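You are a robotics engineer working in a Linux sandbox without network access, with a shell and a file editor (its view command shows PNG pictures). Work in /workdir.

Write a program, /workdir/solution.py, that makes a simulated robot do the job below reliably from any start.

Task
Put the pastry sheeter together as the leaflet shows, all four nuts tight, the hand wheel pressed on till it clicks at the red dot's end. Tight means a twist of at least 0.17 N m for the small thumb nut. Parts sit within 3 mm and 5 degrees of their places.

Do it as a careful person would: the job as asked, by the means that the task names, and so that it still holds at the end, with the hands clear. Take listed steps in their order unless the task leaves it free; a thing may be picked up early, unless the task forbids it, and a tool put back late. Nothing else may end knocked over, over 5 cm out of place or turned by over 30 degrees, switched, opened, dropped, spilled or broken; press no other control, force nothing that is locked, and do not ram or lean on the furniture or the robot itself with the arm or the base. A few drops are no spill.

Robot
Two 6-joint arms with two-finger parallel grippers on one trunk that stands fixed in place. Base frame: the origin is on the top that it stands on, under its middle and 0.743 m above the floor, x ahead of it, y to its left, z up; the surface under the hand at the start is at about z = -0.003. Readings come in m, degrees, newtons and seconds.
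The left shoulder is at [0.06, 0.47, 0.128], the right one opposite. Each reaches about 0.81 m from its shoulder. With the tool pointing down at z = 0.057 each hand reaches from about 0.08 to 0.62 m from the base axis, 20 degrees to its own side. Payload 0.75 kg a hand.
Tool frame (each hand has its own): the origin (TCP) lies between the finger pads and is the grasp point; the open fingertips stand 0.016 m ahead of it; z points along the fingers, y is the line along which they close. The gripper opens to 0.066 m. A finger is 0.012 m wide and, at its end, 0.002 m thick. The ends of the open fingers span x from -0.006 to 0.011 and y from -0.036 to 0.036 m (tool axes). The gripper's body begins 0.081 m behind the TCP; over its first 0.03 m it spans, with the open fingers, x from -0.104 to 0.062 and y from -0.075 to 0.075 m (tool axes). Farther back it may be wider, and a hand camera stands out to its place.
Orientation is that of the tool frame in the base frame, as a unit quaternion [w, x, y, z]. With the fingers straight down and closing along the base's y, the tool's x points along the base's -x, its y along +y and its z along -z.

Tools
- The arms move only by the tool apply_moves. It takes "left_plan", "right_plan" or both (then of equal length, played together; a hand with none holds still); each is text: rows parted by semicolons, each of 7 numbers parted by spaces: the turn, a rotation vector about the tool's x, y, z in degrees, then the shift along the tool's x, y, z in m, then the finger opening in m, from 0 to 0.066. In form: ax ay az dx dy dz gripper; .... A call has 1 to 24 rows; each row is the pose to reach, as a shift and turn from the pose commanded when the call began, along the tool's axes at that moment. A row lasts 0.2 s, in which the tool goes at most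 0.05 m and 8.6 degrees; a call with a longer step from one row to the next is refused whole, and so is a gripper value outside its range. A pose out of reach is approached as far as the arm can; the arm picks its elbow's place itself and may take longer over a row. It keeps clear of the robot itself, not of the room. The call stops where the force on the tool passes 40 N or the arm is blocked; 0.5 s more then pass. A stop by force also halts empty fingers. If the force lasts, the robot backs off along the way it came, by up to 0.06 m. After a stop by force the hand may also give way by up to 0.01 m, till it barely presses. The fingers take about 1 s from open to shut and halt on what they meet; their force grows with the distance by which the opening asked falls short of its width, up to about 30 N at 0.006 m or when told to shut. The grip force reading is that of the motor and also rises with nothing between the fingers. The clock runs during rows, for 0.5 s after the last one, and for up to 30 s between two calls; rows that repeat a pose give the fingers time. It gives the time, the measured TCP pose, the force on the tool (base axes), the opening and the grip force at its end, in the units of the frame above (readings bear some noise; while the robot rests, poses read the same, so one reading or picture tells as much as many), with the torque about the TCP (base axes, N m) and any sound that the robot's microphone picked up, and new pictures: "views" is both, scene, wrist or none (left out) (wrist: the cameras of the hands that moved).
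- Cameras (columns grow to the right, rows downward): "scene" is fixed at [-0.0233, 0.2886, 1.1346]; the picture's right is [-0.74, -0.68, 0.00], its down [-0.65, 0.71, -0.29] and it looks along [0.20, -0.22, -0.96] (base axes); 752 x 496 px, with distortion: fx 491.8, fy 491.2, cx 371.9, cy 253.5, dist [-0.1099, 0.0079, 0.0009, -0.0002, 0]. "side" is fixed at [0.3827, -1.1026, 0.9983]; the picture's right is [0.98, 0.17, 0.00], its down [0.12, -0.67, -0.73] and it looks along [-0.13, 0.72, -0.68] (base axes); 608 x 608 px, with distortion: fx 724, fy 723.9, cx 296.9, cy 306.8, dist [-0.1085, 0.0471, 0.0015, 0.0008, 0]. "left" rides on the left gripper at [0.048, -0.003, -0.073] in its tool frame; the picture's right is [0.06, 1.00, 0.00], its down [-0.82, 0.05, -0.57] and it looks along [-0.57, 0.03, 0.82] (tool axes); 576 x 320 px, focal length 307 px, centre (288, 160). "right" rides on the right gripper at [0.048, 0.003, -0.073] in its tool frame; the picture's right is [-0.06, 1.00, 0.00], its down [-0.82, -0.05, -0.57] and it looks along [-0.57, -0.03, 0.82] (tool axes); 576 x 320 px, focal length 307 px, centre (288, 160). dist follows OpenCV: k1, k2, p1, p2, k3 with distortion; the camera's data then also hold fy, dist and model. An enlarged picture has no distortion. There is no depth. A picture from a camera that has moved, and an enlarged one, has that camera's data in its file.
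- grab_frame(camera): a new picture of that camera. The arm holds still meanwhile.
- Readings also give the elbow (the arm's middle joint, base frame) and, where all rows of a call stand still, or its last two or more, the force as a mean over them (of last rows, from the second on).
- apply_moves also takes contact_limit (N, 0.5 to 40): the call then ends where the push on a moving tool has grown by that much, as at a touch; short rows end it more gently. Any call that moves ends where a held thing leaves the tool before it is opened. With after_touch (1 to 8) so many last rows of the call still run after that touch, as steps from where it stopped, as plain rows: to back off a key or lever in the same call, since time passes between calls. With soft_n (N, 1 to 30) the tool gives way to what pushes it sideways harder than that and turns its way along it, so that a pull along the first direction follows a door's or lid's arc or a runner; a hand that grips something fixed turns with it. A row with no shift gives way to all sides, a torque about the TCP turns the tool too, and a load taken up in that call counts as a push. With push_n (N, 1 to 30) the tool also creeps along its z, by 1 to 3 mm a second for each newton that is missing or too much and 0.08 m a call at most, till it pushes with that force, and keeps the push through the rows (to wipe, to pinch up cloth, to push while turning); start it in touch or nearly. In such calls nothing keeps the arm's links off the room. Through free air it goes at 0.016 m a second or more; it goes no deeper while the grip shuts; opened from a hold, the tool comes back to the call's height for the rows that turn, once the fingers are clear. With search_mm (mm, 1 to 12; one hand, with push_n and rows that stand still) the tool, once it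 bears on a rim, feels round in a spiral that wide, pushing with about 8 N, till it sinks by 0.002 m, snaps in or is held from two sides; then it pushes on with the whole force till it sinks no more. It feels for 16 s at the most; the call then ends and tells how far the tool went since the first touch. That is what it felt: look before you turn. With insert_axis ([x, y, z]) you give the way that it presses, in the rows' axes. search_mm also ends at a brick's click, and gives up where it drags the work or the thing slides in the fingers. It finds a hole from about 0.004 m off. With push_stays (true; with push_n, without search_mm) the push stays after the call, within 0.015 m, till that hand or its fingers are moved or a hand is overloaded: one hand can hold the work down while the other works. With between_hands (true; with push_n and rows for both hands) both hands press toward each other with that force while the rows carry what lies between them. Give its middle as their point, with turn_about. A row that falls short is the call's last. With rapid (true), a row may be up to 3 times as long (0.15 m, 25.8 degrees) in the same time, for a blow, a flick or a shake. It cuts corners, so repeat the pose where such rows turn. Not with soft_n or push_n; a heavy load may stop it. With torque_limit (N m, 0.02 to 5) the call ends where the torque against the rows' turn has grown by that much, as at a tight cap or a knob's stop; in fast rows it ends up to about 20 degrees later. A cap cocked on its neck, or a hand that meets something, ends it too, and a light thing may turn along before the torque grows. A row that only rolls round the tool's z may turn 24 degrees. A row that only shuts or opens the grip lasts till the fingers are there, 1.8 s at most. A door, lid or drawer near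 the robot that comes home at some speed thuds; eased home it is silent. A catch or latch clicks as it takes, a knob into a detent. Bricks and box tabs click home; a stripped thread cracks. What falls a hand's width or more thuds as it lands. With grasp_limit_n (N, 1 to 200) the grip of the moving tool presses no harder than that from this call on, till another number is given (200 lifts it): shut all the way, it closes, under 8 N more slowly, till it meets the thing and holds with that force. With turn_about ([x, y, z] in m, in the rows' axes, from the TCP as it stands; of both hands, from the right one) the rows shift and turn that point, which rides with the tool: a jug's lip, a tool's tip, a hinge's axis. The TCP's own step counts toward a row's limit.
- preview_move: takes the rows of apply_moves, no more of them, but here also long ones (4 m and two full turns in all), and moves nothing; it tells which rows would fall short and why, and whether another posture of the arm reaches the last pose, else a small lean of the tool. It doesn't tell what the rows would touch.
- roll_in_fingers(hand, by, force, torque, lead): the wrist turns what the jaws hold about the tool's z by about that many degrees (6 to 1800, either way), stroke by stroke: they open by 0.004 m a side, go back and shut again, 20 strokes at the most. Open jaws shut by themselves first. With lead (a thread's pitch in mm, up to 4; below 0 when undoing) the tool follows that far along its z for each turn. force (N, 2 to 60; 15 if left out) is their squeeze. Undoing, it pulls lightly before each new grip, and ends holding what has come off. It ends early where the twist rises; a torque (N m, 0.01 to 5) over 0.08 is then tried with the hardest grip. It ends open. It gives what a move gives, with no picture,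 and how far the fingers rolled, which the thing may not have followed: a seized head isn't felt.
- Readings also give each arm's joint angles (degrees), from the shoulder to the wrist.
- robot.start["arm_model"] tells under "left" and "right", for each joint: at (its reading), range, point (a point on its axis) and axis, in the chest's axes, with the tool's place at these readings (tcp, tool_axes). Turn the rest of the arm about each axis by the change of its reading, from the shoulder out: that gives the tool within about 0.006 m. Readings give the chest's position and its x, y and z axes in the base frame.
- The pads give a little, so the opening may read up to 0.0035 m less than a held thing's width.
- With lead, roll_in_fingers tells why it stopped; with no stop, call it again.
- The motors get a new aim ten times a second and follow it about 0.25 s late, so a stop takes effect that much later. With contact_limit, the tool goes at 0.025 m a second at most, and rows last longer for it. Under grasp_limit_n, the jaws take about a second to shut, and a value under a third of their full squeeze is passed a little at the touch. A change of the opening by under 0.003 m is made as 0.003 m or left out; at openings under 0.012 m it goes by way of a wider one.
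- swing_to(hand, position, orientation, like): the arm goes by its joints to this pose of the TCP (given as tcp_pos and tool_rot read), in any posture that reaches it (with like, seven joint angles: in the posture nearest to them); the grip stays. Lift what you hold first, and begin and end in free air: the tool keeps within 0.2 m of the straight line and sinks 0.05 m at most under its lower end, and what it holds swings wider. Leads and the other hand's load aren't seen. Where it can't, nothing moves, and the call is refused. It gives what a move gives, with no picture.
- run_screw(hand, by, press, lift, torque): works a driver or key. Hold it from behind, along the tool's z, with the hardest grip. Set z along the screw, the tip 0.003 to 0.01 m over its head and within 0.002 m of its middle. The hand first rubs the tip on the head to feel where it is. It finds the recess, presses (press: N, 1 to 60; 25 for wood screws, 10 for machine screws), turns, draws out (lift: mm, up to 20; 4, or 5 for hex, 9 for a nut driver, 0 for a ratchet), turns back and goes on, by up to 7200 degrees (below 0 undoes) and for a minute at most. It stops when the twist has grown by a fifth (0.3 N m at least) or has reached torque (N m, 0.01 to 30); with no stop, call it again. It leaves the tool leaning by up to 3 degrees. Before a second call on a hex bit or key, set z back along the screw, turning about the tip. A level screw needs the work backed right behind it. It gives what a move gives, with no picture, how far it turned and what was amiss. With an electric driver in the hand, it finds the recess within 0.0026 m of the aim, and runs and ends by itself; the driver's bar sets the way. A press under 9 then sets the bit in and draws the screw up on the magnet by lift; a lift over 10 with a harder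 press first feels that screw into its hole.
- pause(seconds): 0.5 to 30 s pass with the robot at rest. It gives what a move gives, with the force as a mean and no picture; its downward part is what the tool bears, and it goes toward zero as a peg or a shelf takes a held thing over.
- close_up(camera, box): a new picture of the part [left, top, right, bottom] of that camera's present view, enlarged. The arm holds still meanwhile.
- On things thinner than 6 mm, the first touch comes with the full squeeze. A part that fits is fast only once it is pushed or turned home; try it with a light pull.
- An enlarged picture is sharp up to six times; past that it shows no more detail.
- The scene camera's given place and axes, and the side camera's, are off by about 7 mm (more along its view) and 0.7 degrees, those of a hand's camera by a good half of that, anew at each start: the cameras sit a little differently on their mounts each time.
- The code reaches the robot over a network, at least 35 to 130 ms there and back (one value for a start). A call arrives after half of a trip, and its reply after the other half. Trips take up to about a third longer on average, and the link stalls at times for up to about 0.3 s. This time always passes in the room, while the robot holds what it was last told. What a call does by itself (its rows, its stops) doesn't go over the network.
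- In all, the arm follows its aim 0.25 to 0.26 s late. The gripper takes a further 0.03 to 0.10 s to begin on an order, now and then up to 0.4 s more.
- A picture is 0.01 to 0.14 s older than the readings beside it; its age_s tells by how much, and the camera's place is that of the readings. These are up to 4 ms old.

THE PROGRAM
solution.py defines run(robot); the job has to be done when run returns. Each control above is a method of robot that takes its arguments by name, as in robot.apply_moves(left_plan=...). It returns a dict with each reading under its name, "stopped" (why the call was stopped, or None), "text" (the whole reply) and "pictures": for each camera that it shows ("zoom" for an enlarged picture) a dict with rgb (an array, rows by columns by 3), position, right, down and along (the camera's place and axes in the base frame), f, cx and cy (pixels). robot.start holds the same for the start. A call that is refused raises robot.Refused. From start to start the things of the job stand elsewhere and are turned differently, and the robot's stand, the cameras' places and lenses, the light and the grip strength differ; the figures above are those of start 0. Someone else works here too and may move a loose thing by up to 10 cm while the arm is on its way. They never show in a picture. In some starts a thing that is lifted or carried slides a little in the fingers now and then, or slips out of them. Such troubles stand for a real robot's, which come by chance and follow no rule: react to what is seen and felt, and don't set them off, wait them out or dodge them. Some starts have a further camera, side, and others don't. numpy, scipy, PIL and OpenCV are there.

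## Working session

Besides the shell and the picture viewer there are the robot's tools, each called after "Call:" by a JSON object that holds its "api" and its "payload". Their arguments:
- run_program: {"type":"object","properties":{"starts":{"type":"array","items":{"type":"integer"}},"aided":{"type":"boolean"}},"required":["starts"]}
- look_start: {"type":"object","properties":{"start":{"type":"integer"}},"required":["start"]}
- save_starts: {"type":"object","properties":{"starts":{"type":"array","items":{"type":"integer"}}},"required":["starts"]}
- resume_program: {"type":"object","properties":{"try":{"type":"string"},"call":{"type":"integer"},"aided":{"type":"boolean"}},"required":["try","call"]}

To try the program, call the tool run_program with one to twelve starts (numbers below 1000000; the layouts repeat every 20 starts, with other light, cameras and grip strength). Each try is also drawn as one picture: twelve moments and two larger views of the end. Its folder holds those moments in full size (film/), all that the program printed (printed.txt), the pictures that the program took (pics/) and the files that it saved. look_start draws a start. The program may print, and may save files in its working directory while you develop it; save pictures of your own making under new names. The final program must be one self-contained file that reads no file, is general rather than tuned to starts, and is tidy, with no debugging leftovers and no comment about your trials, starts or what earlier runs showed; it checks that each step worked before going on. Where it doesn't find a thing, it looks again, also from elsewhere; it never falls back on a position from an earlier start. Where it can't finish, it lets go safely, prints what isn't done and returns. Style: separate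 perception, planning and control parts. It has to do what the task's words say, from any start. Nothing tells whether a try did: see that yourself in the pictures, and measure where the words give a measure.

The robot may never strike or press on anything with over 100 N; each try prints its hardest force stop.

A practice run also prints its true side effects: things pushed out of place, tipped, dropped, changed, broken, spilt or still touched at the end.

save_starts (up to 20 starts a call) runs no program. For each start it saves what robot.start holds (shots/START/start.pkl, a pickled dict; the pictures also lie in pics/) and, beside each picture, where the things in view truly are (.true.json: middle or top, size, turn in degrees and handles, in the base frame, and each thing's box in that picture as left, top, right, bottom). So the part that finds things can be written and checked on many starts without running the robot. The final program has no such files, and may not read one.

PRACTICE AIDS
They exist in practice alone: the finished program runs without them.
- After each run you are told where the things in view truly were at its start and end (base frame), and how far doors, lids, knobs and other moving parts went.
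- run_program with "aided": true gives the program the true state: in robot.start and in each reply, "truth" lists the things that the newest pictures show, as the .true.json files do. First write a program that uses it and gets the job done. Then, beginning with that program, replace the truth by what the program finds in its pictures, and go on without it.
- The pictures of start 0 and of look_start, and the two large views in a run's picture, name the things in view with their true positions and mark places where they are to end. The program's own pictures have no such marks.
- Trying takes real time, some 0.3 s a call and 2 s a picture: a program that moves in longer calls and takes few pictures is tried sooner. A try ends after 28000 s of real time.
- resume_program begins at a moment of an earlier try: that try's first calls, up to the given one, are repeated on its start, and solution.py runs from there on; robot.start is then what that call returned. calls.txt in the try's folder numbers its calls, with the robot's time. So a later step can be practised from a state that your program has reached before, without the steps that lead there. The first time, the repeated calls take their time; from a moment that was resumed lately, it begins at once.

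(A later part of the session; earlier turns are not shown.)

```bash
cd /workdir; cat src/g_plan.py
```

```text
# =============================================================================
# Planning
# =============================================================================

WIDEST = 0.066
NEVER = float("inf")


class Room:
    """What a hand and its load must keep clear of."""
    AMPLE = 15 * MM

    def __init__(self, world, but=None, more=(), margin=0.0, caution=1.0):
        self.level, self.outward, self.extent, self.bodies = world.level, world.outward, world.extent, []
        self.add([(shape, where, caution * berth + margin)
                  for shape, where, berth in [*world.bodies(but), *fixtures(), *more]])

    def add(self, bodies):
        self.bodies = self.bodies + bodies
        self.middles = np.array([moved(where, shape.middle) for shape, where, _ in self.bodies])
        self.radii = np.array([shape.radius + berth for shape, _, berth in self.bodies])
        return self

    def gap_round(self, shape, where):
        """The least distance of a shape from any of the bodies."""
        apart = np.linalg.norm(self.middles - moved(where, shape.middle), axis=1) - self.radii - shape.radius
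        back = inverse(where)
        return min((shape.gap_to(other, back @ T, self.AMPLE + berth) - berth
                    for other, T, berth in itertools.compress(self.bodies, apart < self.AMPLE)), default=self.AMPLE)

    def clearance(self, tool, opening, load=None):
        """The least distance from anything; a load is a shape and its pose in the tool."""
        least = self.AMPLE
        for shape, T in [(hand_at(opening), SAME)] + ([load] if load else []):
            points = moved(tool @ T, shape.points)
            least = min(least, (self.extent - (self.outward @ points.T).max(1)).min(),
                        points[:, 2].min() - self.level, self.gap_round(shape, tool @ T))
        return least

    def share_hidden(self, point, eye):
        """How much of what lies round a point is screened from an eye."""
        points = point + 0.03 * unit(eye - point) + 0.015 * np.array(list(itertools.product(SIDES, repeat=3)))
        return np.any([shape.hides(moved(inverse(T), points), moved(inverse(T), eye)) for shape, T, _ in self.bodies], 0).mean()


def links_are_clear(hand, tool, bodies):
    links = arm_shape(hand, joints_for(hand, tool))
    return all(links.gap_to(shape, where, 2 * berth) > berth for shape, where, berth in bodies)


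def arm_has_room(joints, less=0.0):
    """The upper arm must not lean back over the table's side, nor the forearm come near the camera mast."""
    waist, shoulder, bend = (joints[..., index, None] * DEG for index in range(3))
    along = FOREARM * np.array([0.5, 0.75, 1])
    out = 0.3 * np.sin(shoulder) + 0.06 * np.cos(shoulder) + along * np.sin(shoulder + bend)
    up = 0.3 * np.cos(shoulder) - 0.06 * np.sin(shoulder) + along * np.cos(shoulder + bend)
    from_mast = np.hypot(0.09 + out * np.cos(waist) + 0.28 * up, 0.47 - out * np.sin(waist))
    return ((from_mast > 0.11 - less) & (-0.3 * np.sin(shoulder) * np.sin(waist) < 0.06 + less)).all(-1)


def slant_of(direction):
    """The angle of a unit vector from straight down."""
    return np.arccos(np.clip(-direction[..., 2], -1, 1)) / DEG


def posture_cost(hand, tool):
    """Low for a tool that points down, well within the arm's reach and ranges."""
    far, lean = np.linalg.norm(wrist_of(hand, tool), axis=-1), slant_of(tool[..., :3, 2])
    joints = joints_for(hand, tool)
    spare = np.minimum(np.minimum(joints - LOWEST, HIGHEST - joints).min(-1), joints[..., 4] - 8)
    cost = (lean / 35) ** 2 + (np.maximum(0, far - 0.56) / 0.022) ** 2 + (np.maximum(0, 20 - spare) / 13) ** 2
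    return np.where((far > 0.14) & (far < 0.597) & (lean <= 70) & (spare >= 7) & arm_has_room(joints), cost, NEVER)[()]


def blindness_cost(tool):
    """A hand's camera that looks in from the side sees little of what lies below the fingers."""
    return (np.maximum(0, slant_of(tool[..., :3, :3] @ GAZE) - 45) / 18) ** 2


def nearness_cost(clearance):
    """Under a millimetre of room is a last resort."""
    free = np.asarray(clearance) / MM
    return np.where(free < 0.2, NEVER, 3 / np.maximum(free, 1) + 15 * np.maximum(1 - free, 0))[()]


def wider(width, by=16 * MM):
    return min(WIDEST, width + by)


def cheapest(options, further_cost, bound=NEVER):
    """Of (cost, option) pairs, the cheapest one once a cost that is slow to work out is added."""
    best = None
    for cost, option in sorted(options, key=lambda entry: entry[0]):
        if cost >= bound:
            break
        cost += further_cost(option)
        if cost < bound:
            bound, best = cost, option
    return (NEVER, None) if best is None else (bound, best)


def lazy_path(lengths, true_length, tries, bound=NEVER):
    """The length and the nodes of a short way from node 0 to node 1.

    The given lengths are lower bounds; a leg's true length is only worked out once the leg
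    lies on what seems the shortest way. The longer that takes, the sooner a way will do."""
    best, known = None, set()
    for count in range(tries):
        to_go, before = np.where(np.arange(len(lengths)) == 1, 0, lengths[:, 1]), None
        while not np.array_equal(to_go, before):
            before, to_go = to_go, np.minimum(to_go, (lengths + to_go).min(1))
        if to_go[0] >= bound / (1 + 0.003 * count * (best is not None)):
            break
        path = [0]
        while path[-1] != 1:
            path.append(int((lengths[path[-1]] + to_go).argmin()))
        legs = sorted(zip(path, path[1:]), key=min)
        for leg in legs:
            if leg not in known:
                known.add(leg)
                lengths[leg] = max(lengths[leg], true_length(*leg))
            if lengths[leg] == NEVER:
                break
        total = sum(lengths[leg] for leg in legs)
        if total < bound:
            bound, best = total, path
    return bound, best


def within_reach(hand, tool, far=0.59):
    """The same pose, drawn in level toward the shoulder if it is too far out."""
    wrist = wrist_of(hand, tool)
    flat = np.linalg.norm(wrist[:2])
    most = math.sqrt(max(far ** 2 - wrist[2] ** 2, 0.01))
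    return shift(np.r_[wrist[:2] * (np.clip(flat, 0.13, most) / flat - 1), 0]) @ tool


def backed_off(hand, tool, far):
    return within_reach(hand, shift(far * unit(EZ - tool[:3, 2])) @ tool, 0.596 if far > 0.02 else 0.602)


def raised(hand, tool, far):
    return within_reach(hand, shift(far * EZ) @ tool, 0.596)


def drawn_back(tool, far):
    return tool @ shift(-far * EZ)


def joint_steps(hand, start, goal, pace):
    """Even steps from one set of angles to another, none longer than the pace or 7 degrees."""
    coarse = [forward(hand, joints) for joints in np.linspace(start, goal, 5)]
    count = sum(max(np.divide(gap(A, B), (pace, 7))) for A, B in zip(coarse, coarse[1:]))
    return list(np.linspace(start, goal, int(count) + 2)[1:])


def waypoints(hand, start, goal, count):
    """Poses above and beside both ends of a journey, and some in the air between them."""
    chance = np.random.default_rng(0)
    for tool in (start, goal):
        for far in (0.03, 0.07, 0.12, 0.18, 0.25):
            yield within_reach(hand, shift(far * EZ) @ tool)
            yield backed_off(hand, tool, far)
            yield within_reach(hand, drawn_back(tool, far / 2))
        for T in spun([SAME], 60):
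            yield within_reach(hand, shift(T[:3, :3] @ (0.05, 0, 0.03)) @ tool)
        for joints in joints_for(hand, tool) + chance.normal(0, (4, 5, 7, 10, 10, 10), (count // 10, 6)):
            yield forward(hand, joints)
    ends = np.array([joints_for(hand, start), joints_for(hand, goal)])
    for index in range(count):
        joints = ends[0] + chance.random(6) * (ends[1] - ends[0])
        joints[:3] = joints[0] + chance.normal(0, count / 8), chance.uniform(-25, 15), chance.uniform(55, 105)
        joints[3:5] = chance.random() * joints[3], chance.uniform(60, 105)
        if index % 4 < 2:
            joints[3:] = ends[index % 4, 3:]
        yield forward(hand, joints)


def route(room, hand, start, goal, opening, load, count, berth):
    """Postures between which the arm can go by its joints without touching anything.

    Near an end that lies close to something, less room is asked for."""
    ends = [(T[:3, 3], min(0.7 * free, free) - 0.5 * MM)
            for T in (start, goal) for free in [room.clearance(T, opening, load)]]

    def is_free(joints):
        T = forward(hand, joints)
        needed = min(berth, *(free + 0.12 * np.linalg.norm(T[:3, 3] - end) for end, free in ends))
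        return arm_has_room(joints, 0.01) and room.clearance(T, opening, load) >= needed

    def toll(a, b):
        steps = joint_steps(hand, nodes[a], nodes[b], 10 * MM)
        return 0 if all(is_free(joints) for first in (0, 2, 1, 3) for joints in steps[first::4]) else NEVER

    nodes = [joints_for(hand, T) for T in waypoints(hand, start, goal, count) if posture_cost(hand, T) < NEVER]
    nodes = np.array([joints_for(hand, start), joints_for(hand, goal), *filter(is_free, nodes)])
    lengths = 15 + np.linalg.norm((nodes[:, None] - nodes) * (1, 1, 1, 0.5, 0.5, 0.3), axis=2)
    path = lazy_path(lengths, toll, 10 * count)[1]
    return path and nodes[path[1:]]


@dataclass(eq=False)
class Hold:
    hand: str
    grip: Grip


@dataclass(eq=False)
class Step:
    """A hand picks a thing up, sets it down, takes it over or seats it."""
    action: str
    thing: Thing
    hand: str
    grip: Grip
    where: np.ndarray       # the thing's pose at that moment; a seat's is in the frame
    opening: float = 0.0
    twin: np.ndarray = None  # how the thing is turned against its seat
    drop: float = 0.0       # how far short of the seat it is let go
    span: float = 0.0       # how far a nut is turned in one stroke

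    def tool(self, world):
        return (world.frame.where @ self.where @ self.twin if self.action == "seat" else self.where) @ self.grip.tool


class Planner:
    """Finds the cheapest chain of grips that gets a thing into its seat: straight, by way
    of the table, or from hand to hand. It begins where the thing lies, or with a hold."""
    REGRIP, HANDOVER = 1.0, 6.0

    def __init__(self, world, thing, seat, start, caution=1.0):
        self.world, self.kit, self.thing, self.seat, self.start = world, world.kit, thing, seat, start
        self.part, self.room = PARTS[thing.kind], Room(world, but=thing, caution=caution)
        self.room.level -= 1.5 * MM
        self.twins = np.array(self.kit.twins(thing.kind))
        self.ways_round = np.array(self.kit.ways_round(thing.kind))
        self.way = world.frame.where @ seat @ [self.kit.sized(T) for T in self.part.way]
        self.holds = [Hold(hand, grip) for hand in HANDS for grip in self.kit.grips(thing.kind)]
        self.brushing = np.array([max(map(self.leaflet_cost, self.way @ T)) for T in self.ways_round])

    def leaflet_cost(self, where):
        leaflet, berth = self.world.leaflet, 10 * MM
        free = self.thing.shape.gap_to(leaflet.shape, inverse(where) @ leaflet.where, berth) if leaflet else berth
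        return max(0, berth - free) / (2 * MM)

    def wariness(self, tool):
        """A pose like one at which a step has failed is less welcome."""
        return sum(max(0, 2 - sum(np.divide(gap(tool, T), (0.02, 20)))) for T in self.world.mishaps)

    def reaching(self, hand, tools):
        lowest = (tools[..., 2, :3] @ FINGER_CORNERS.T).min(-1) + tools[..., 2, 3] - self.room.level
        return (0.8 * posture_cost(hand, tools) + 0.3 * blindness_cost(tools)
                + nearness_cost(np.minimum(lowest, Room.AMPLE)))

    def gripping(self, action, hold, where):
        """The cost and the step of a grip on the thing where it rests."""
        def nearness(step):
            tool = step.where @ grip.tool
            least = min(self.room.clearance(T, step.opening) for T in (tool, backed_off(hand, tool, 0.03)))
            return (max(0, nearness_cost(least) - 0.5) + 0.1 * posture_cost(hand, raised(hand, tool, 0.03))
                    + (step.opening < wider(grip.width)) + self.wariness(tool))

        hand, grip, poses = hold.hand, hold.grip, where @ self.twins
        return cheapest([(cost + grip.cost + self.REGRIP, Step(action, self.thing, hand, grip, T, wider(grip.width, by)))
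                         for cost, T in zip(self.reaching(hand, poses @ grip.tool), poses)
                         for by in (16 * MM, 7 * MM)], nearness)

    def carrying_in(self, hold, turns):
        """The cost of the postures on the way into the seat, for each of some turns against it."""
        tools = self.way[:, None] @ turns @ hold.grip.tool
        looking_away = tools[..., :3, :3] @ GAZE @ (self.world.frame.where[:3, :3] @ self.part.outward)
        costs = (1.5 * posture_cost(hold.hand, tools) + blindness_cost(tools) + (slant_of(tools[..., :3, 2]) / 45) ** 2
                 + (4 * np.maximum(0, looking_away)) ** 2)
        return costs.max(0) + (0 if hold.grip.seats else NEVER)

    def seating(self, hold):
        @functools.lru_cache(maxsize=None)
        def nearness_at(index, far, opening):
            tool = self.world.frame.where @ self.seat @ self.part.short_by(far * MM) @ self.ways_round[index] @ grip.tool
            return nearness_cost(self.room.clearance(tool, opening))

        def nearness(option):
            index, drop = option
            cost = min(nearness_at(index, drop, wider(grip.width, by * MM)) + more for by, more in ((6, 0), (1, 4)))
            cost += self.wariness(step_for(*option).tool(self.world))
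            return cost if cost == NEVER else cost + 0.5 * max(
                *(nearness_at(index, far, grip.width) for far in range(length, drop, -4)),
                *(nearness_cost(self.room.clearance(T, grip.width)) for T in self.way @ self.ways_round[index] @ grip.tool))

        def step_for(index, drop):
            return Step("seat", self.thing, hold.hand, grip, self.seat, twin=self.ways_round[index], drop=drop * MM)

        grip, length = hold.grip, round(np.linalg.norm(self.part.way[-1][:3, 3]) / MM)
        cost, option = cheapest([(cost + (drop - self.part.drops[0]) / 12, (index, drop)) for drop in self.part.drops
                                 for index, cost in enumerate(self.carrying_in(hold, self.ways_round) + self.brushing)],
                                nearness)
        return cost, option and step_for(*option)

    def screwing(self, hold):
        """The same for a nut: the longer the strokes that the hand can make, the better."""
        grip, turns = hold.grip, np.array(spun([SAME], -5, -360))
        costs = self.carrying_in(hold, turns)
        for index in np.flatnonzero(costs < NEVER):
            tool = self.world.frame.where @ self.seat @ turns[index] @ grip.tool
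            costs[index] += nearness_cost(self.room.clearance(tool, wider(grip.width, 10 * MM))) + 0.5 * self.wariness(tool)
        cost, first, span = min((np.roll(costs, -first)[:span // 5 + 1].max() + 400 / span - 2.75, first, span)
                                for first in range(len(turns)) for span in range(35, 150, 10))
        return cost, Step("seat", self.thing, hold.hand, grip, self.seat, twin=turns[first], span=span)

    def meeting_cost(self, cosine):
        """Two hands meet best at about a right angle, and on a large thing."""
        cost = self.HANDOVER * (1 + (self.thing.shape.radius < 0.03)) + 4 * cosine ** 2
        return np.where((cosine < 0.4) & (cosine > -0.72), cost, NEVER)

    def handing_over(self, giver, taker):
        """The left hand comes at the thing from the left, the right one from the right, best over the bare table."""
        def crowding(step):
            is_over_frame = np.linalg.norm((step.where - self.world.frame.where)[:2, 3]) < 0.15
            return 1.5 * is_over_frame + self.wariness(step.tool(self.world)) + sum(
                nearness_cost(self.room.clearance(step.where @ grip.tool, WIDEST, load) - 10 * MM) - 0.6
                for grip in (giver.grip, step.grip) for load in [(self.thing.shape, inverse(grip.tool))])

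        opening, options = wider(taker.grip.width), []
        openings = [(giver.grip.width, opening), (giver.grip.width, taker.grip.width),
                    (wider(giver.grip.width, 8 * MM), taker.grip.width)]
        places = [shift(place) @ turn(EY, -pitch) @ turn(EX, roll) for pitch in (0, 25) for roll in (-15, 0, 15)
                  for place in itertools.product((0.17, 0.25, 0.33), (-0.1, 0, 0.1), (0.14, 0.2, 0.26))]
        for tool in self.twins @ taker.grip.tool:
            along = {giver.hand: giver.grip.tool[:3, 2], taker.hand: tool[:3, 2]}
            cost = self.meeting_cost(along["left"] @ along["right"]) + taker.grip.cost
            if cost < NEVER:
                cost += nearness_cost(min(hand_at(a).gap_to(hand_at(b), inverse(giver.grip.tool) @ tool, Room.AMPLE)
                                          for a, b in openings) - 3 * MM)
            if cost < NEVER:
                up, across = -unit(along["left"] + along["right"]), unit(along["right"] - along["left"])
                poses = places @ pose([np.cross(across, up), across, up]) @ shift(-self.thing.shape.middle)
                costs = posture_cost(giver.hand, poses @ giver.grip.tool) + posture_cost(taker.hand, poses @ tool)
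                grip = replace(taker.grip, tool=tool)
                options += [(cost + 0.1 * more + 3 * T[2, 3] - 0.4, Step("take over", self.thing, taker.hand, grip, T, opening))
                            for more, T in zip(costs, poses)]
        return cheapest(options, crowding)

    def spots(self, count, faces):
        """Random poses on the table with free room round them."""
        chance = np.random.default_rng(0)
        for index, face in enumerate(faces):
            lie = shift(self.world.level * EZ) @ self.kit.lie(self.thing.kind, face)
            tries = (shift((x, y, 0)) @ turn(EZ, yaw) @ lie
                     for x, y, yaw in chance.uniform((0.03, -0.3, 0), (0.5, 0.3, 360), (12 * count, 3)))
            free = (T for T in tries if np.hypot(*T[:2, 3]) > 0.14 and self.room.gap_round(self.thing.shape, T) > 12 * MM)
            yield from itertools.islice(free, count // 4 if index else count)

    def bounds(self, nodes):
        """Lower bounds of the cost of each step; the second node is the seat."""
        lengths = np.full((len(nodes),) * 2, NEVER, np.float32)
        rests = [index for index, node in enumerate(nodes) if not isinstance(node, Hold) and index != 1]
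        rows = {hand: [index for index, node in enumerate(nodes) if isinstance(node, Hold) and node.hand == hand]
                for hand in HANDS}
        tools = {hand: self.twins[:, None] @ [nodes[index].grip.tool for index in rows[hand]] for hand in HANDS}
        tips = {hand: (tools[hand] @ shift(FINGERTIP))[..., :3, 3] for hand in HANDS}
        widths = {hand: [nodes[index].grip.width for index in rows[hand]] for hand in HANDS}
        for hand, other in OTHER.items():
            extra = np.array([nodes[index].grip.cost for index in rows[hand]])
            lengths[rows[hand], 1] = [min(self.carrying_in(nodes[index], self.ways_round) + self.brushing)
                                      for index in rows[hand]]
            for rest in rests:
                costs = self.reaching(hand, nodes[rest] @ tools[hand]).min(0) + extra + self.REGRIP
                lengths[rest, rows[hand]] = lengths[rows[hand], rest] = costs
            cosines = np.einsum("ak,tbk->tab", tools[other][0, :, :3, 2], tools[hand][..., :3, 2])
            apart = np.linalg.norm(tips[other][0, :, None] - tips[hand][:, None], axis=-1)
            crossed = (apart < 12 * MM) & (np.minimum.outer(widths[other], widths[hand]) < 15 * MM)
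            lengths[np.ix_(rows[other], rows[hand])] = np.where(crossed, NEVER, self.meeting_cost(cosines)).min(0) + extra
        return lengths

    def plan(self, spots, bound):
        """The cost of the best chain under a bound, and its first step."""
        nodes = [self.start, self.seat, *self.holds, *self.spots(spots, self.part.faces[:self.part.steady])]

        @functools.lru_cache(maxsize=None)
        def link(a, b):
            if not isinstance(nodes[a], Hold):
                return self.gripping("pick up", nodes[b], nodes[a])
            if isinstance(nodes[b], Hold):
                return self.handing_over(nodes[a], nodes[b])
            if b != 1:
                return self.gripping("set down", nodes[a], nodes[b])
            return self.screwing(nodes[a]) if self.thing.kind == "nut" else self.seating(nodes[a])

        cost, path = lazy_path(self.bounds(nodes), lambda a, b: link(a, b)[0], 1500, bound)
        return cost, path and link(*path[:2])[1]


def next_step(world, starts, seat):
    """The next step toward getting one of some like things into a seat.

    Each start is a thing with its pose or its hold. Where there is no way with a berth
    round everything, the hand may pass closer, and in the end brush by."""
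    for spots, bound, caution in ((0, 6.5, 1), (240, NEVER, 1), (240, NEVER, 0), (240, NEVER, -1)):
        best = None
        for thing, start in starts:
            cost, step = Planner(world, thing, seat, start, caution).plan(spots, bound - 0.3 * (best is not None))
            if step:
                bound, best = cost, step
        if best:
            return best
    return None


def parking_step(world, thing, hold):
    """The step that puts a held thing down anywhere, on any face."""
    planner = Planner(world, thing, SAME, hold)
    spots = sorted(planner.spots(120, planner.part.faces),
                   key=lambda spot: planner.reaching(hold.hand, spot @ planner.twins @ hold.grip.tool).min())
    return next(filter(None, (planner.gripping("set down", hold, spot)[1] for spot in spots)), None)


def vacant_seats(world, kind):
    """The far ones come first, as a hand that reaches for them leans over the near ones."""
    taken = [thing.where[:2, 3] for thing in world.seated if thing.kind == kind]
    seats = [seat for seat in map(world.kit.sized, PARTS[kind].seats)
             if all(np.linalg.norm(seat[:2, 3] - place) > 0.025 for place in taken)]
    return sorted(seats, key=lambda seat: -min(
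        np.linalg.norm((world.frame.where @ seat)[:3, 3] - shoulder) for shoulder in SHOULDER.values()))


def pressing_pose(room, hand, point):
    """The cost and the tool pose in which shut fingers stand best to press down on a point."""
    turns = spun([turn(EY, 180 - lean) @ T for lean in (0, 20, 35, 50) for T in spun([SAME], 45)], 30)
    tools = shift(point + 7 * MM * EZ) @ turns @ shift(-FINGERTIP)
    costs = posture_cost(hand, tools) + blindness_cost(tools) + 9 * (1 + tools[:, 2, 2])
    return cheapest(zip(costs, tools), lambda tool: 3 * nearness_cost(room.clearance(tool, 0) - 2 * MM))


def viewpoint(mount, target, azimuth, elevation, distance, upright):
    """The tool pose from which the hand's camera sees a point clear of the fingers."""
    along = -turn(EZ, azimuth)[:3, :3] @ turn(EY, -elevation)[:3, 0]
    right = upright * unit(np.cross(along, EZ))
    camera = pose(np.column_stack([right, np.cross(along, right), along]), target - distance * along)
    return camera @ turn(EX, -6) @ inverse(mount)


def viewpoints(room, hand, mount, target, distances, elevations=(40, 52, 64, 76)):
    """The reachable, free tool poses that look at a point, the easiest first."""
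    poses = [viewpoint(mount, target, azimuth, elevation, distance, upright) for distance in distances
             for azimuth in range(0, 360, 20) for elevation in elevations for upright in SIDES]
    ranked = sorted(((posture_cost(hand, T), T) for T in poses), key=lambda entry: entry[0])
    return (T for cost, T in ranked if cost < 3 and room.clearance(T, WIDEST) >= 0.9 * Room.AMPLE)


def lookout(room, arm, picture, shape, scenes, play, known):
    """The tool pose from which an arm's camera best measures a part.

    A scene is a pose of the part and the other arm's bodies then. Known is the
    covariance of the part's pose without this camera."""
    target = np.mean([moved(T, shape.middle) for T, _ in scenes], 0)

    def vagueness(view, where, bodies):
        screens = [(other, T, 0.0) for other, T, _ in room.bodies + bodies]
        drawing = Drawing(view, [(shape, SAME)], where, screens + fingers_in(view, arm))
        seen = np.linalg.inv(drawing.firmness(where) + np.linalg.inv(spread(30, 30))) + View.bias(view, where)
        left = known - known @ np.linalg.solve(known + seen, known)
        return np.linalg.norm(np.sqrt(np.diag(left)) / play) + 15 / (len(drawing.points) + 1)

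    def cost(tool):
        view = picture.taken_from(tool @ arm.mount)
        return 0.02 * posture_cost(arm.hand, tool) + np.mean([vagueness(view, *scene) for scene in scenes])

    crowd = [body for _, bodies in scenes for body in bodies]
    options = [T for T in viewpoints(copy.copy(room).add(crowd), arm.hand, arm.mount, target,
                                     (0.19, 0.25, 0.32, 0.42), (15, 28, 42, 58))]
    ranked = sorted(options[::len(options) // 90 + 1], key=cost)
    return next((T for T in ranked if links_are_clear(arm.hand, T, crowd)), None)


def spread_out(postures, count):
    """The first of these postures and some more that differ as much as can be."""
    chosen = postures[:1]
    while 0 < len(chosen) < count:
        chosen.append(max(postures, key=lambda joints: np.linalg.norm(
            (np.array(chosen) - joints) * (3, 2, 2, 1, 1, 0.5), axis=1).min()))
    return chosen
```

```bash
cd /workdir; cat src/c_rkit.py
```

```text
# =============================================================================
# The kit: how each part is held, how it can lie and how it goes into its seat
# =============================================================================

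@dataclass(eq=False)
class Grip:
    tool: np.ndarray    # the tool's pose in the part's axes
    width: float
    cost: float
    seats: bool = True  # whether the part can be seated in this grip

    def squared(self, hold):
        """A thing's pose in the tool once the shut fingers have centred it between them."""
        return from_step(to_step(hold @ self.tool) * (0, 1, 0, 1, 0, 1)) @ inverse(self.tool)


def grips_round(point, closing, width, depth, cost=0.0, step=7.5, seats=True):
    """Grips from all round a closing line, the fingertips this deep past a point (mm)."""
    point, closing = np.asarray(point, float), np.asarray(closing, float)
    first = -EZ if abs(closing[2]) < 0.01 else -EX
    grips = []
    for angle in np.arange(0, 360, step):
        along = rotation(closing * angle * DEG) @ first
        axes = np.column_stack([np.cross(closing, along), closing, along])
        grips.append(Grip(pose(axes, (point + depth * along) * MM), width * MM, cost, seats))
    return grips


def turning_grips(points, closing, width, depth):
    """Grips that only serve to get a part off a wrong face, or into the other hand."""
    return [grip for point in points for s in SIDES
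            for grip in grips_round(point, s * closing, width, depth, 0.7, 15, seats=False)]


def corner_grips(point, width, thickness):
    """Turning grips askew across a slab, for a hand that must lean to reach it."""
    return [replace(grip, cost=1.5 + abs(skew) / 10) for skew in (-20, -10, 10, 20)
            for cos, sin in [(math.cos(skew * DEG), math.sin(skew * DEG))]
            for grip in grips_round(point, (0, cos, sin), width * cos + thickness * abs(sin),
                                    4 + abs(width * abs(sin) - thickness * cos) / 2, step=15, seats=False)
            if grip.tool[2, 2] < -0.6]


def at(x, y, z, yaw=0):
    return shift(np.array([x, y, z]) * MM) @ turn(EZ, yaw)


@dataclass(eq=False)
class Part:
    """All lengths are for a kit of the nominal size."""
    seats: list         # poses in the frame, one for each such part
    way: list           # poses from the seat that lead to it; the last is just clear of it
    play: tuple         # the errors that the last may have: degrees about x, y, z, then mm
    drops: tuple        # how far short of its seat it may be let go, mm
    grips: list         # with the fingertips, not the tool's origin, at their place
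    twins: list         # the turns that leave it looking the same
    faces: list         # the turns that lay it on each face, the usual one first
    steady: int = 1     # on so many of them it may be set down
    ways_round: list = None     # the turns that it may have in its seat, if not just its twins

    @property
    def outward(self):
        return unit(self.way[-1][:3, 3])

    def short_by(self, far):
        return pose(self.way[-1][:3, :3], far * self.outward)


HALF_TURN = [SAME, turn(EZ, 180)]
OVER, ON_X, ON_Y = turn(EX, 180), turn(EY, 90), turn(EX, 90)
BOARD_LEAN = turn(EX, -12)


def also_upside_down(height):
    return spun([SAME, turn(EX, 180, (0, 0, height * MM / 2))], 180)


def block_part(seat, height, depth, drops, twins, faces):
    grips = (grips_round((0, 0, height / 2), EX, 19, depth) + turning_grips([(8, 0, height / 2)], EY, 34.1, 5)
             + grips_round((0, 0, height / 2), EX, 19, depth - 6, 3, 15, seats=False))
    return Part([at(end * 85, 0, seat) for end in SIDES], [at(0, 0, z - seat) for z in (134, 115, 109)],
                (2.5, 1.2, 1.0, 0.5, 0.8, 1.5), drops, grips, twins, faces, steady=3)


def roller_part(seat, twins):
    grips = [grip for s in SIDES for grip in grips_round((0, 0, 0), s * EY, 36.2, 8) if grip.tool[2, 2] < 0]
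    return Part([at(0, 0, seat)], [at(0, 0, 136 - seat), at(0, 0, 9)], (30, 0.8, 0.9, 0.9, 1.8, 2.5), (0,),
                grips, spun(twins, 15, axis=EX), [SAME])


def wheel_part():
    rolls = spun([SAME], 30, axis=EX)
    grips = [grip for T in rolls for grip in grips_round((19, 0, 20.2), T[:3, 1], 12.1, 6, step=10)]
    grips += [replace(grip, tool=T @ grip.tool) for T in rolls for s in SIDES
              for grip in grips_round((0, 0, 22), s * EX, 11.4, 6, step=15) if grip.tool[2, 2] < -0.8]
    faces = [turn(EY, -90), turn(EY, 60)] + [turn(EY, -60) @ T for T in rolls[::2]] + rolls
    return Part([at(122, 0, 46)], [at(24, 0, 28), at(21, 0, 8), at(18, 0, 0)], (30, 1.5, 1.5, 1.5, 0.7, 0.7), (3,),
                grips, [SAME], faces, ways_round=spun([SAME], 15, axis=EX))


# In the order of the leaflet.
PARTS = {
    "pan": Part([at(0, 0, 12)], [at(0, 10, 124), at(0, 10, 45), at(0, 0, 6)], (3, 1.2, 0.8, 1.2, 1.2, 2), (0,),
                [grip for x in (0, -12, 12) for grip in grips_round((x, 0, 7.5), EY, 46, 4, abs(x) / 30)]
                + turning_grips([(45, 0, 6.5)], EY, 46, 2), HALF_TURN, [SAME, OVER]),
    "brass bearing": block_part(28, 18, 2, (*range(1, 24, 3), 28, 34, 40, 46), HALF_TURN, [SAME, ON_X, ON_Y, OVER]),
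    "steel roller": roller_part(46, [SAME]),
    "blue block": block_part(46, 39, -3, (1, 5, 9), also_upside_down(39), [SAME, ON_X, ON_Y]),
    "white roller": roller_part(85, HALF_TURN),
    "black bearing": block_part(85, 24.4, 2, (1, 4, 7), HALF_TURN, [SAME, ON_X, ON_Y, OVER]),
    "board": Part([at(0, 49, 12), at(0, -49, 12, 180)],
                  [at(0, 16, 42) @ BOARD_LEAN, at(0, 0, 17) @ BOARD_LEAN], (1.5, 1.2, 1, 1.1, 1.1, 1.3), (7,),
                  grips_round((0, 0, 45.3), EY, 56, 3) + turning_grips([(45, 0, 45.3)], EY, 56, 3)
                  + turning_grips([(45, -10, 13), (45, 10, 13)], EX, 18, 5) + corner_grips((0, 0, 45.3), 56, 8),
                  HALF_TURN, [SAME, turn(EX, 80.5), turn(EY, 81.6), OVER], steady=2),
    "guard": Part([at(0, -30.1, 74)], [at(0, 0, 58), at(0, 0, 39)], (2, 0.7, 0.7, 0.6, 1.2, 1.3), (1, 4),
                  grips_round((0, 0, 22), EY, 4, 4) + turning_grips([(40, 0, 22)], EY, 4, 4)
                  + turning_grips([(35, 0, 17.6)], EZ, 35.2, 1.7), also_upside_down(35.2), [ON_Y, SAME], steady=0),
    "bar": Part([at(end * 85, 0, 110.2) for end in SIDES], [at(0, 0, 36), at(0, 0, 20)],
                (2, 2.5, 1.2, 0.8, 0.8, 1.5), (1, 4),
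                grips_round((0, 0, 5), EX, 18, 2) + grips_round((0, 0, 5), EX, 18, 0, 0.5)
                + turning_grips([(0, 26, 5)], EZ, 10, 4) + grips_round((0, 22, 5), EX, 18, 2, 3, 15, seats=False),
                also_upside_down(10), [SAME, ON_X, ON_Y]),
    "nut": Part([at(end * 85, s * 26, 120.2) for end in SIDES for s in SIDES], [at(0, 0, 27), at(0, 0, 12)],
                (2, 2, 30, 0.8, 0.8, 1.5), (0,), grips_round((0, 0, 10), EX, 22.6, 4.5),
                spun([SAME], 15), [SAME, ON_Y, OVER, turn(EY, 43)], steady=2),
    "wheel": wheel_part(),
}

# The stands that some parts come in, and how they rest in them.
STANDS = {
    "wheel stand": {"wheel": at(2, 0, 35.6) @ turn(EY, 4.7)},
    "guard holder": {"guard": at(0, 0, 6)},
    "roller rest": {"white roller": at(0, 35, 23.9), "steel roller": at(0, -35, 23.9)},
}


class Kit:
    """The parts at the size that they have here."""

    def __init__(self, scale):
        self.scale = scale

    def shape(self, kind):
        return shape_of(kind, self.scale)

    def sized(self, T):
        return pose(T[:3, :3], self.scale * T[:3, 3])

    @functools.lru_cache(maxsize=None)
    def grips(self, kind):
        """The grips in which nothing but the pads touches the part."""
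        grips = [replace(grip, tool=self.sized(grip.tool) @ shift(-FINGERTIP), width=grip.width * self.scale)
                 for grip in PARTS[kind].grips]
        return [grip for grip in grips
                if self.shape(kind).gap_to(hand_at(grip.width + 4 * MM), grip.tool, 2 * MM) > 1 * MM]

    def twins(self, kind):
        return [self.sized(T) for T in PARTS[kind].twins]

    def ways_round(self, kind):
        return [self.sized(T) for T in PARTS[kind].ways_round or PARTS[kind].twins]

    def is_home(self, thing, seat):
        """Whether a part is in its seat, with a little to spare on the 3 mm and 5 degrees allowed."""
        turns = self.ways_round(thing.kind)
        steps = [to_step(inverse(seat @ T) @ thing.where)[:3] * np.less(PARTS[thing.kind].play[:3], 30) for T in turns]
        middle = np.mean([moved(T, thing.shape.middle) for T in turns], 0)
        return (np.linalg.norm(moved(thing.where, middle) - moved(seat, middle)) < 2.2 * MM
                and np.linalg.norm(steps, axis=1).min() < 3.5 * DEG)

    def lie(self, kind, face):
        """The pose in which a part lies with this turn on a level of zero."""
        return shift(-moved(face, self.shape(kind).points)[:, 2].min() * EZ) @ face


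@dataclass(eq=False)
class Thing:
    kind: str
    shape: Shape
    where: np.ndarray   # in the room; in the frame once it is seated
    doubt: float = 6.0  # mm
    proof: float = 0.0  # how much speaks for its lying this way round
    fast: bool = False  # whether it has been screwed tight or has clicked home

    @property
    def middle(self):
        return moved(self.where, self.shape.middle)

    @property
    def top(self):
        return np.r_[self.middle[:2], moved(self.where, self.shape.points)[:, 2].max()]


class World:
    """What is known of the table and the things on it."""

    def __init__(self):
        self.level = -0.005     # of the table's top
        self.outward, self.extent = np.array([EX, EY, -EY]), np.array([0.6, 0.555, 0.555])     # known to be free of walls
        self.kit = self.frame = self.leaflet = None
        self.frame_is_sure = True
        self.loose, self.stands, self.seated = [], [], []
        self.last_seen = {}     # for each kind, where a hand last dealt with it
        self.mishaps = []       # tool poses at which a step has failed
        self.doubted = []       # places where what seemed the wanted part could not be picked up

    def assembly(self, but=None):
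        return [(self.frame.shape, SAME)] + [(thing.shape, thing.where) for thing in self.seated if thing is not but]

    def add(self, thing):
        (self.stands if thing.kind in STANDS else self.loose).append(thing)
        farthest = (moved(thing.where, thing.shape.points) @ self.outward.T).max(0)
        self.extent = np.maximum(self.extent, farthest + (0.015, 0.04, 0.04))

    def forget(self, thing):
        for things in (self.loose, self.stands, self.seated):
            if thing in things:
                things.remove(thing)

    def doubt(self, things):
        """These may have been mistaken for parts; the next search passes over them."""
        for thing in things:
            self.forget(thing)
            self.doubted.append(thing.middle)

    def has_room_for(self, thing, error):
        """Whether a thing, seen with this error, can truly be there."""
        back = inverse(thing.where)
        return all(thing.shape.gap_to(shape, back @ where, 1 * MM) > -error
                   for shape, where, _ in [*self.bodies(), fixtures()[0]])

    def missing(self, kind):
        return len(PARTS[kind].seats) - sum(thing.kind == kind for thing in self.loose + self.seated)

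    def bodies(self, but=None):
        """The shape and pose of everything but one thing, and the berth to give it."""
        bodies = [(thing.shape, thing.where, thing.doubt * MM)
                  for thing in self.loose + self.stands + [self.leaflet] if thing not in (but, None)]
        if self.frame not in (but, None):
            bodies += [(shape, self.frame.where @ T, 0.5 * MM) for shape, T in self.assembly(but)]
        return bodies
```

```bash
cd /workdir; cat src/f_eyes.py
```

```text
FRAME_SEEN = 0.33   # the least score of a true fit of the frame in a hand's camera


def turning_step(shape):
    return 360 / round(shape.radius / (0.65 * MM) + 2)


def lying_doubt(thing, millimetres):
    """The covariance of a thing on the table whose place is known this well."""
    degrees = min(7, 0.7 * millimetres * MM / thing.shape.radius / DEG)
    doubt = carried(pose(thing.where[:3, :3].T), spread((0.7, 0.7, degrees), (millimetres, millimetres, 1.5)))
    return doubt + spread({"wheel": (8, 4, 0), "guard": (3, 0, 0)}.get(thing.kind, 0), 0)


def face_of(thing):
    part = PARTS[thing.kind]
    return int(np.argmax([max((face @ twin)[2, :3] @ thing.where[2, :3] for twin in part.twins) for face in part.faces]))


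def certainty(fit, picture, shape, screens):
    """From 0 to 1: is the thing that a model has been fitted to truly of that kind?"""
    return (fit.score + fit.closure) / 2 * colour_agreement(picture, hues(picture), shape, fit.where, screens)


def tell_rollers_apart(picture, white, steel, screens):
    """Gives the white roller the place of the brighter one; tells whether the difference is plain."""
    shades = [main_shade(picture, hues(picture), white.shape, roller.where, screens) for roller in (white, steel)]
    contrast = shades[0][0] - shades[1][0] if all(shades) else 0
    if contrast < 0:
        white.where, steel.where = steel.where, white.where
    return abs(contrast) > 0.1


class Eyes:
    """Keeps the world up to date from the fixed cameras and those of the hands."""
    TABLE = (-0.14, 0.9), (-0.62, 0.62)

    def __init__(self, robot, world, arms):
        self.robot, self.world, self.arms = robot, world, arms
        self.corrections = {name: SAME for name in ("scene", "side") if name in robot.start["pictures"]}

    def whole(self, name, camera=None):
        return Picture(self.robot.grab_frame(camera=name)["pictures"][name], camera)

    def enlarged(self, name, wide, low, high):
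        size = wide.size * np.clip(((high - low) / wide.size).max(), 0.17, 0.999)
        low = np.clip((low + high - size) / 2, 0, wide.size - size - 0.01)
        reply = self.robot.close_up(camera=name, box=np.r_[low, low + size].tolist())
        return Picture(reply["pictures"]["zoom"], wide.camera)

    def hand_picture(self, arm):
        return self.whole(arm.hand, arm.tool @ arm.mount)

    def close_to(self, arm, wide, points, margin):
        pixels = wide.pixels(points)
        return self.enlarged(arm.hand, wide, pixels.min(0) - margin, pixels.max(0) + margin)

    def overview(self, name="scene"):
        """A search of the table as a fixed camera sees it, the robot itself ruled out."""
        wide = self.whole(name)
        wide.camera = self.corrections[name] @ wide.told
        pictures = [wide]
        for corner in itertools.product((0, 0.32, 0.64), repeat=2):
            grid = wide.size * (corner + np.array(list(itertools.product(np.linspace(0, 0.36, 6), repeat=2))))
            if (np.abs(wide.on_level(grid, 0)[:, :2] - (0.31, 0)) < (0.41, 0.58)).all(1).any():
                pictures.append(self.enlarged(name, wide, grid[0], grid[-1]))
        return self.search(plan_view(pictures, *self.TABLE, self.world.level))

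    def survey(self, arm, point):
        """The same for the table round a point, as a hand's camera sees it."""
        return self.search(plan_view([self.hand_picture(arm)], *(point[:2, None] + (-0.17, 0.17)), self.world.level))

    def search(self, view):
        search = Search(view, self.world.level)
        for shape, where, _ in fixtures():
            search.rule_out(shape, where)
        for arm in self.arms.values():
            search.rule_out(arm_shape(arm.hand, arm.joints, 30), SAME)
            search.rule_out(hand_at(arm.width), arm.tool)
        return search

    def find_frame(self):
        """Finds the leaflet and the frame, and from that the kit's size, roughly."""
        world = self.world
        for name in 2 * list(self.corrections):
            search = self.overview(name)
            score, size, where = search.find_with_size("leaflet", spun([turn(EZ, -15)], 1.5, 30))
            if score > 0.15:
                world.leaflet = Thing("leaflet", shape_of("leaflet", size), where, 10)
                search.rule_out(world.leaflet.shape, where)
            score, size, where = search.find_with_size("frame", spun([SAME], 5, 180))
            if score > 0.2:
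                world.kit = Kit(size)
                world.frame = Thing("frame", world.kit.shape("frame"), where)
                return search.view
        raise Setback("the frame is nowhere to be seen")

    def true_up(self, name, search):
        """Corrects a fixed camera's pose by the frame, whose place the hands have measured."""
        where = self.world.frame.where
        doubt = carried(inverse(where) @ search.view.camera, spread(0.6, 6))
        fit = locate([search.view], self.world.assembly(), where, doubt)
        if fit.score > 0.2:
            self.corrections[name] = where @ inverse(fit.where)

    def is_gone(self, search, thing):
        """Whether a thing's place is in plain view without the thing."""
        fit = fit_edges([search.view], [(thing.shape, SAME)], thing.where, lying_doubt(thing, 3), reaches=(6, 4, 2))
        covered = silhouette(search.view, thing.shape, thing.where) > 0
        return (covered.any() and search.taken[covered].mean() < 0.2
                and fit.closure * colour_agreement(search.view, search.shades, thing.shape, fit.where) < 0.1)

    def on_stand(self, search, kind):
        """Finds a stand together with the parts that it bears; the stand comes last."""
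        kit = self.world.kit
        places = {name: kit.sized(T) for name, T in STANDS[kind].items() if self.world.missing(name)} | {kind: SAME}
        first = next(iter(places.values()))
        members = [(kit.shape(name), inverse(first) @ T) for name, T in places.items()]
        for fit in search.find(members, spun([first], turning_step(members[0][0])))[:2]:
            if fit.score > 0.2:
                where = search.grounded(fit.where @ inverse(first), SAME)
                yield [Thing(name, kit.shape(name), where @ T) for name, T in places.items()]

    def on_table(self, search, kind, faces, count):
        """Things that may be of this kind and lie on one of these faces, the likeliest first."""
        kit, found = self.world.kit, []
        shape = kit.shape(kind)
        for face in faces:
            lie = kit.lie(kind, face)
            span = 360 / sum(angle_between((lie @ twin)[2, :3], lie[2, :3]) < 1 for twin in kit.twins(kind))
            found += [(fit.score, Thing(kind, shape, search.grounded(fit.where, lie)))
                      for fit in search.find([(shape, SAME)], spun([lie], turning_step(shape), span), count)]
        return [thing for score, thing in sorted(found, key=lambda entry: -entry[0]) if score > 0.2]

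    def lies_near(self, pictures, kind, point, screens):
        """For each of its faces, the likeliest way for a part to lie on it near a point."""
        level, half = self.world.level, self.world.kit.shape(kind).radius + 0.035
        search = Search(plan_view(pictures, *(point[:2, None] + (-half, half)), level, half / 170), level)
        for shape, where, _ in screens:
            search.rule_out(shape, where)
        return [thing for face in PARTS[kind].faces for thing in self.on_table(search, kind, [face], 0)[:1]]

    def candidates(self, search, kind, any_face, tried):
        """Groups of things that may hold a missing part of this kind, the likeliest first.

        The places that have been tried are left out, and new ones added."""
        world = self.world
        stand = next((name for name, parts in STANDS.items() if kind in parts), None)
        if stand and not any(thing.kind == stand for thing in world.stands):
            yield from self.on_stand(search, stand)
        for thing in self.on_table(search, kind, PARTS[kind].faces[:None if any_face else 1], world.missing(kind)):
            is_new = all(np.linalg.norm(thing.middle - place) > 0.015 + 0.4 * thing.shape.radius for place in tried)
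            if is_new and world.has_room_for(thing, 12 * MM):
                tried.append(thing.middle)
                yield [thing]

    def screens(self, picture, arm, but):
        other = self.arms[OTHER[arm.hand]]
        screens = [(hand_at(other.width), other.tool, 3 * MM)] + fingers_in(picture, arm)
        if other.held not in (but, None):
            screens.append((other.held.shape, other.tool @ other.hold, 3 * MM))
        return screens + [(shape, where, 0.0) for shape, where, _ in self.world.bodies(but)]

    def pictures_of(self, arm, things):
        wide = self.hand_picture(arm)
        margin = 0.025 * wide.f / gap(wide.camera, things[0].where)[0]
        close = self.close_to(arm, wide, np.vstack([moved(t.where, t.shape.points) for t in things]), margin)
        return wide, close, self.screens(wide, arm, things[0])

    def identify(self, arms, things):
        """Checks that a stand and its parts are about where they are thought to be, and
        gives them at their true poses. Each of the arms looks from another side."""
        first = things[0]
        for arm in arms:
            wide, close, screens = self.pictures_of(arm, things)
            members = [(thing.shape, inverse(first.where) @ thing.where) for thing in things]
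            fit = locate([close], members, first.where, lying_doubt(first, 9), screens, count=6)
            if certainty(fit, wide, first.shape, screens) < 0.3:
                continue
            correction = levelled(fit.where, first.where) @ inverse(first.where)
            for thing in things:
                thing.where, thing.doubt = correction @ thing.where, 2.0
            if things[1].kind == "steel roller" and not tell_rollers_apart(wide, *things[:2], screens):
                continue
            for thing in things[:-1]:
                around = screens + [(other.shape, other.where, 0.0) for other in things if other is not thing]
                thing.where = locate([close], [(thing.shape, SAME)], thing.where, lying_doubt(thing, 2), around).where
                if thing.kind == "steel roller":
                    self.is_turned_round(close, thing, thing.where, around)
            return things
        return []

    def recognise(self, arms, thing):
        """The same for a part on the table, which may lie on any of its faces. One view will do
        for a part that plainly lies as usual; else two must agree."""
        merits, certainties, best = {}, {}, None
        for count, arm in enumerate(arms):
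            wide, close, screens = self.pictures_of(arm, [thing])
            if not best or max(certainties[best]) < 0.2:
                options = self.lies_near([wide, close], thing.kind, thing.middle, screens) + [replace(thing)]
                merits = {option: 0.04 * (face_of(option) == 0) for option in options}
                certainties = {option: [] for option in options}
            for option in merits:
                fit = locate([close], [(option.shape, SAME)], option.where, lying_doubt(option, option.doubt), screens)
                option.where, option.doubt = levelled(fit.where, option.where), 2.0
                sure = certainty(fit, wide, option.shape, screens) * self.world.has_room_for(option, 5 * MM)
                merits[option] += 0.75 * fit.score + 0.25 * fit.closure + 0.2 * np.log(fit.count + 1) - (sure < 0.2)
                certainties[option].append(sure)
            best = max(merits, key=merits.get)
            is_plain = face_of(best) == 0 and min(certainties[best]) > 0.45 and all(
                merits[best] > merit + 0.12 for option, merit in merits.items() if face_of(option))
            ayes = sum(sure > 0.3 for sure in certainties[best])
            if is_plain or ayes > 1:
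                return [best]
            if count and not ayes:
                break
        return []

    def is_turned_round(self, picture, roller, where, screens):
        """Weighs up which of the steel roller's ends is the long one, and corrects its pose."""
        kit = self.world.kit
        screens = screens + [(kit.shape("white roller"), where, -2 * MM)]
        for (side, T), (length, end) in itertools.product(zip((1, -1), HALF_TURN), ((1, "long end"), (-1, "short end"))):
            fit = fit_edges([picture], [(kit.shape(end), SAME)], where @ T, spread(0.2, 0.3), screens, reaches=(3, 2))
            roller.proof += side * length * fit.score
        if roller.proof >= 0:
            return False
        roller.where, roller.proof = roller.where @ HALF_TURN[1], -roller.proof
        return True

    def sight(self, arm, thing, last):
        """Where a loose thing is by this arm's reckoning, from close by."""
        picture = self.hand_picture(arm)
        screens = self.screens(picture, arm, thing)
        fit = locate([picture], [(thing.shape, SAME)], thing.where, lying_doubt(thing, 3), screens, last=last)
        if certainty(fit, picture, thing.shape, screens) < 0.22:
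            self.world.forget(thing)
            raise Setback(f"the {thing.kind} is not where it was")
        if thing.kind == "steel roller" and self.is_turned_round(picture, thing, fit.where, screens):
            raise Setback("the steel roller lies the other way round")
        return fit.where

    def sight_offered(self, arm, giver, last):
        """The same for what the other hand holds out, whose fingers may hide most of it."""
        picture, thing = self.hand_picture(arm), giver.held
        members = [(thing.shape, SAME), (finger_shape(round(giver.width / MM)), inverse(giver.hold))]
        fit = locate([picture], members, thing.where, spread(2, 3), fingers_in(picture, arm), last=last)
        if fit.score < 0.2:
            raise Setback(f"the {thing.kind} is not seen in the other hand")
        return fit.where

    def sight_frame(self, arm, pictures, prior, millimetres):
        """Where the frame is by this arm's reckoning."""
        screens = self.screens(pictures[0], arm, self.world.frame)
        if arm.held:
            screens.append((arm.held.shape, arm.tool @ arm.hold, 0.5 * MM))
        doubt = carried(inverse(prior) @ arm.tool, spread(0.22 * millimetres, millimetres))
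        return locate(pictures, self.world.assembly(), prior, doubt, screens, count=2, most=40)


@dataclass(eq=False)
class Belief:
    where: np.ndarray
    doubt: np.ndarray
    score: float = 0.0
    rest: np.ndarray = None     # the step that the last view put down to the camera's place
    count: int = 0              # of the edge points in that view


def seat_beliefs(place, farthest):
    """A part is taken to be in its place unless a picture speaks clearly for its having stuck on the way."""
    return [Belief(place, spread(0.7, 0.6))] + [Belief(shift(far * EZ) @ place, spread(3, 1.5), -0.12)
                                                for far in np.arange(4 * MM, farthest + 6 * MM, 5 * MM)]


@dataclass(eq=False)
class View:
    """A picture of a part, and what may hide it."""
    picture: Picture
    shape: Shape
    screens: list

    @staticmethod
    def bias(picture, where):
        return depth_doubt(picture, where, 0.01) + spread(0.4, 0.2)

    def refine(self, belief, slack=0, origin=SAME, unsure=0):
        """A belief in the light of this picture. The belief may count from an origin, whose
        error adds the covariance unsure to that of the part."""
        prior = origin @ belief.where
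        doubt = belief.doubt + unsure + self.bias(self.picture, prior)
        fit = locate([self.picture], [(self.shape, SAME)], prior, doubt, self.screens, slack=slack)
        stiffness = np.linalg.inv(doubt)
        pull, gain = stiffness @ to_step(inverse(prior) @ fit.where), belief.doubt @ stiffness
        return Belief(belief.where @ from_step(belief.doubt @ pull),
                      belief.doubt - gain @ (doubt - fit.covariance) @ gain.T,
                      belief.score + fit.score - 0.002 * fit.strain ** 2, np.dot(unsure, pull), fit.count)


class Watch:
    """The camera of a hand at rest, trained on the frame. All poses here are in the frame."""

    def __init__(self, eyes, arm):
        self.eyes, self.arm, self.world = eyes, arm, eyes.world
        frame, wide = self.world.frame, eyes.hand_picture(arm)
        close = eyes.close_to(arm, wide, moved(frame.where, frame.shape.points), 5)
        fit = eyes.sight_frame(arm, [wide, close], frame.where, 2.5)
        if fit.score < FRAME_SEEN:
            self.world.frame_is_sure = False
            raise Setback("the frame is not where it was")
        self.wide = wide.taken_from(inverse(fit.where) @ wide.camera)

    def look(self, thing, where, screens):
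        """A view of a part that is about here, trued up by the frame beside it."""
        picture = self.eyes.close_to(self.arm, self.wide, moved(where, thing.shape.points), 25)
        screens, rest = screens + fingers_in(picture, self.arm), self.world.assembly(but=thing)
        nudge = fit_edges([picture], rest, SAME, spread((0.03, 0.03, 0.3), (0.5, 0.5, 0.2)),
                          screens + [(thing.shape, where, 2 * MM)])
        if nudge.strain > 1.5:
            self.wide = self.wide.taken_from(inverse(nudge.where) @ self.wide.camera)
            self.world.frame.where = levelled(self.world.frame.where @ nudge.where, self.world.frame.where)
        return View(picture.taken_from(inverse(nudge.where) @ picture.camera), thing.shape,
                    screens + [(shape, T, 0.0) for shape, T in rest])

    def examine(self, thing, beliefs, screens):
        """Tries some beliefs of where a part sits; tells whether it is seen as one of them has it."""
        view = self.look(thing, thing.where, screens)
        tried = [view.refine(belief, belief.doubt) for belief in beliefs]
        best = max(tried, key=lambda belief: belief.score * min(1, belief.count / (0.7 * tried[0].count + 1)))
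        if best.score > 0.27:
            thing.where = best.where
        return best.score > 0.27
```

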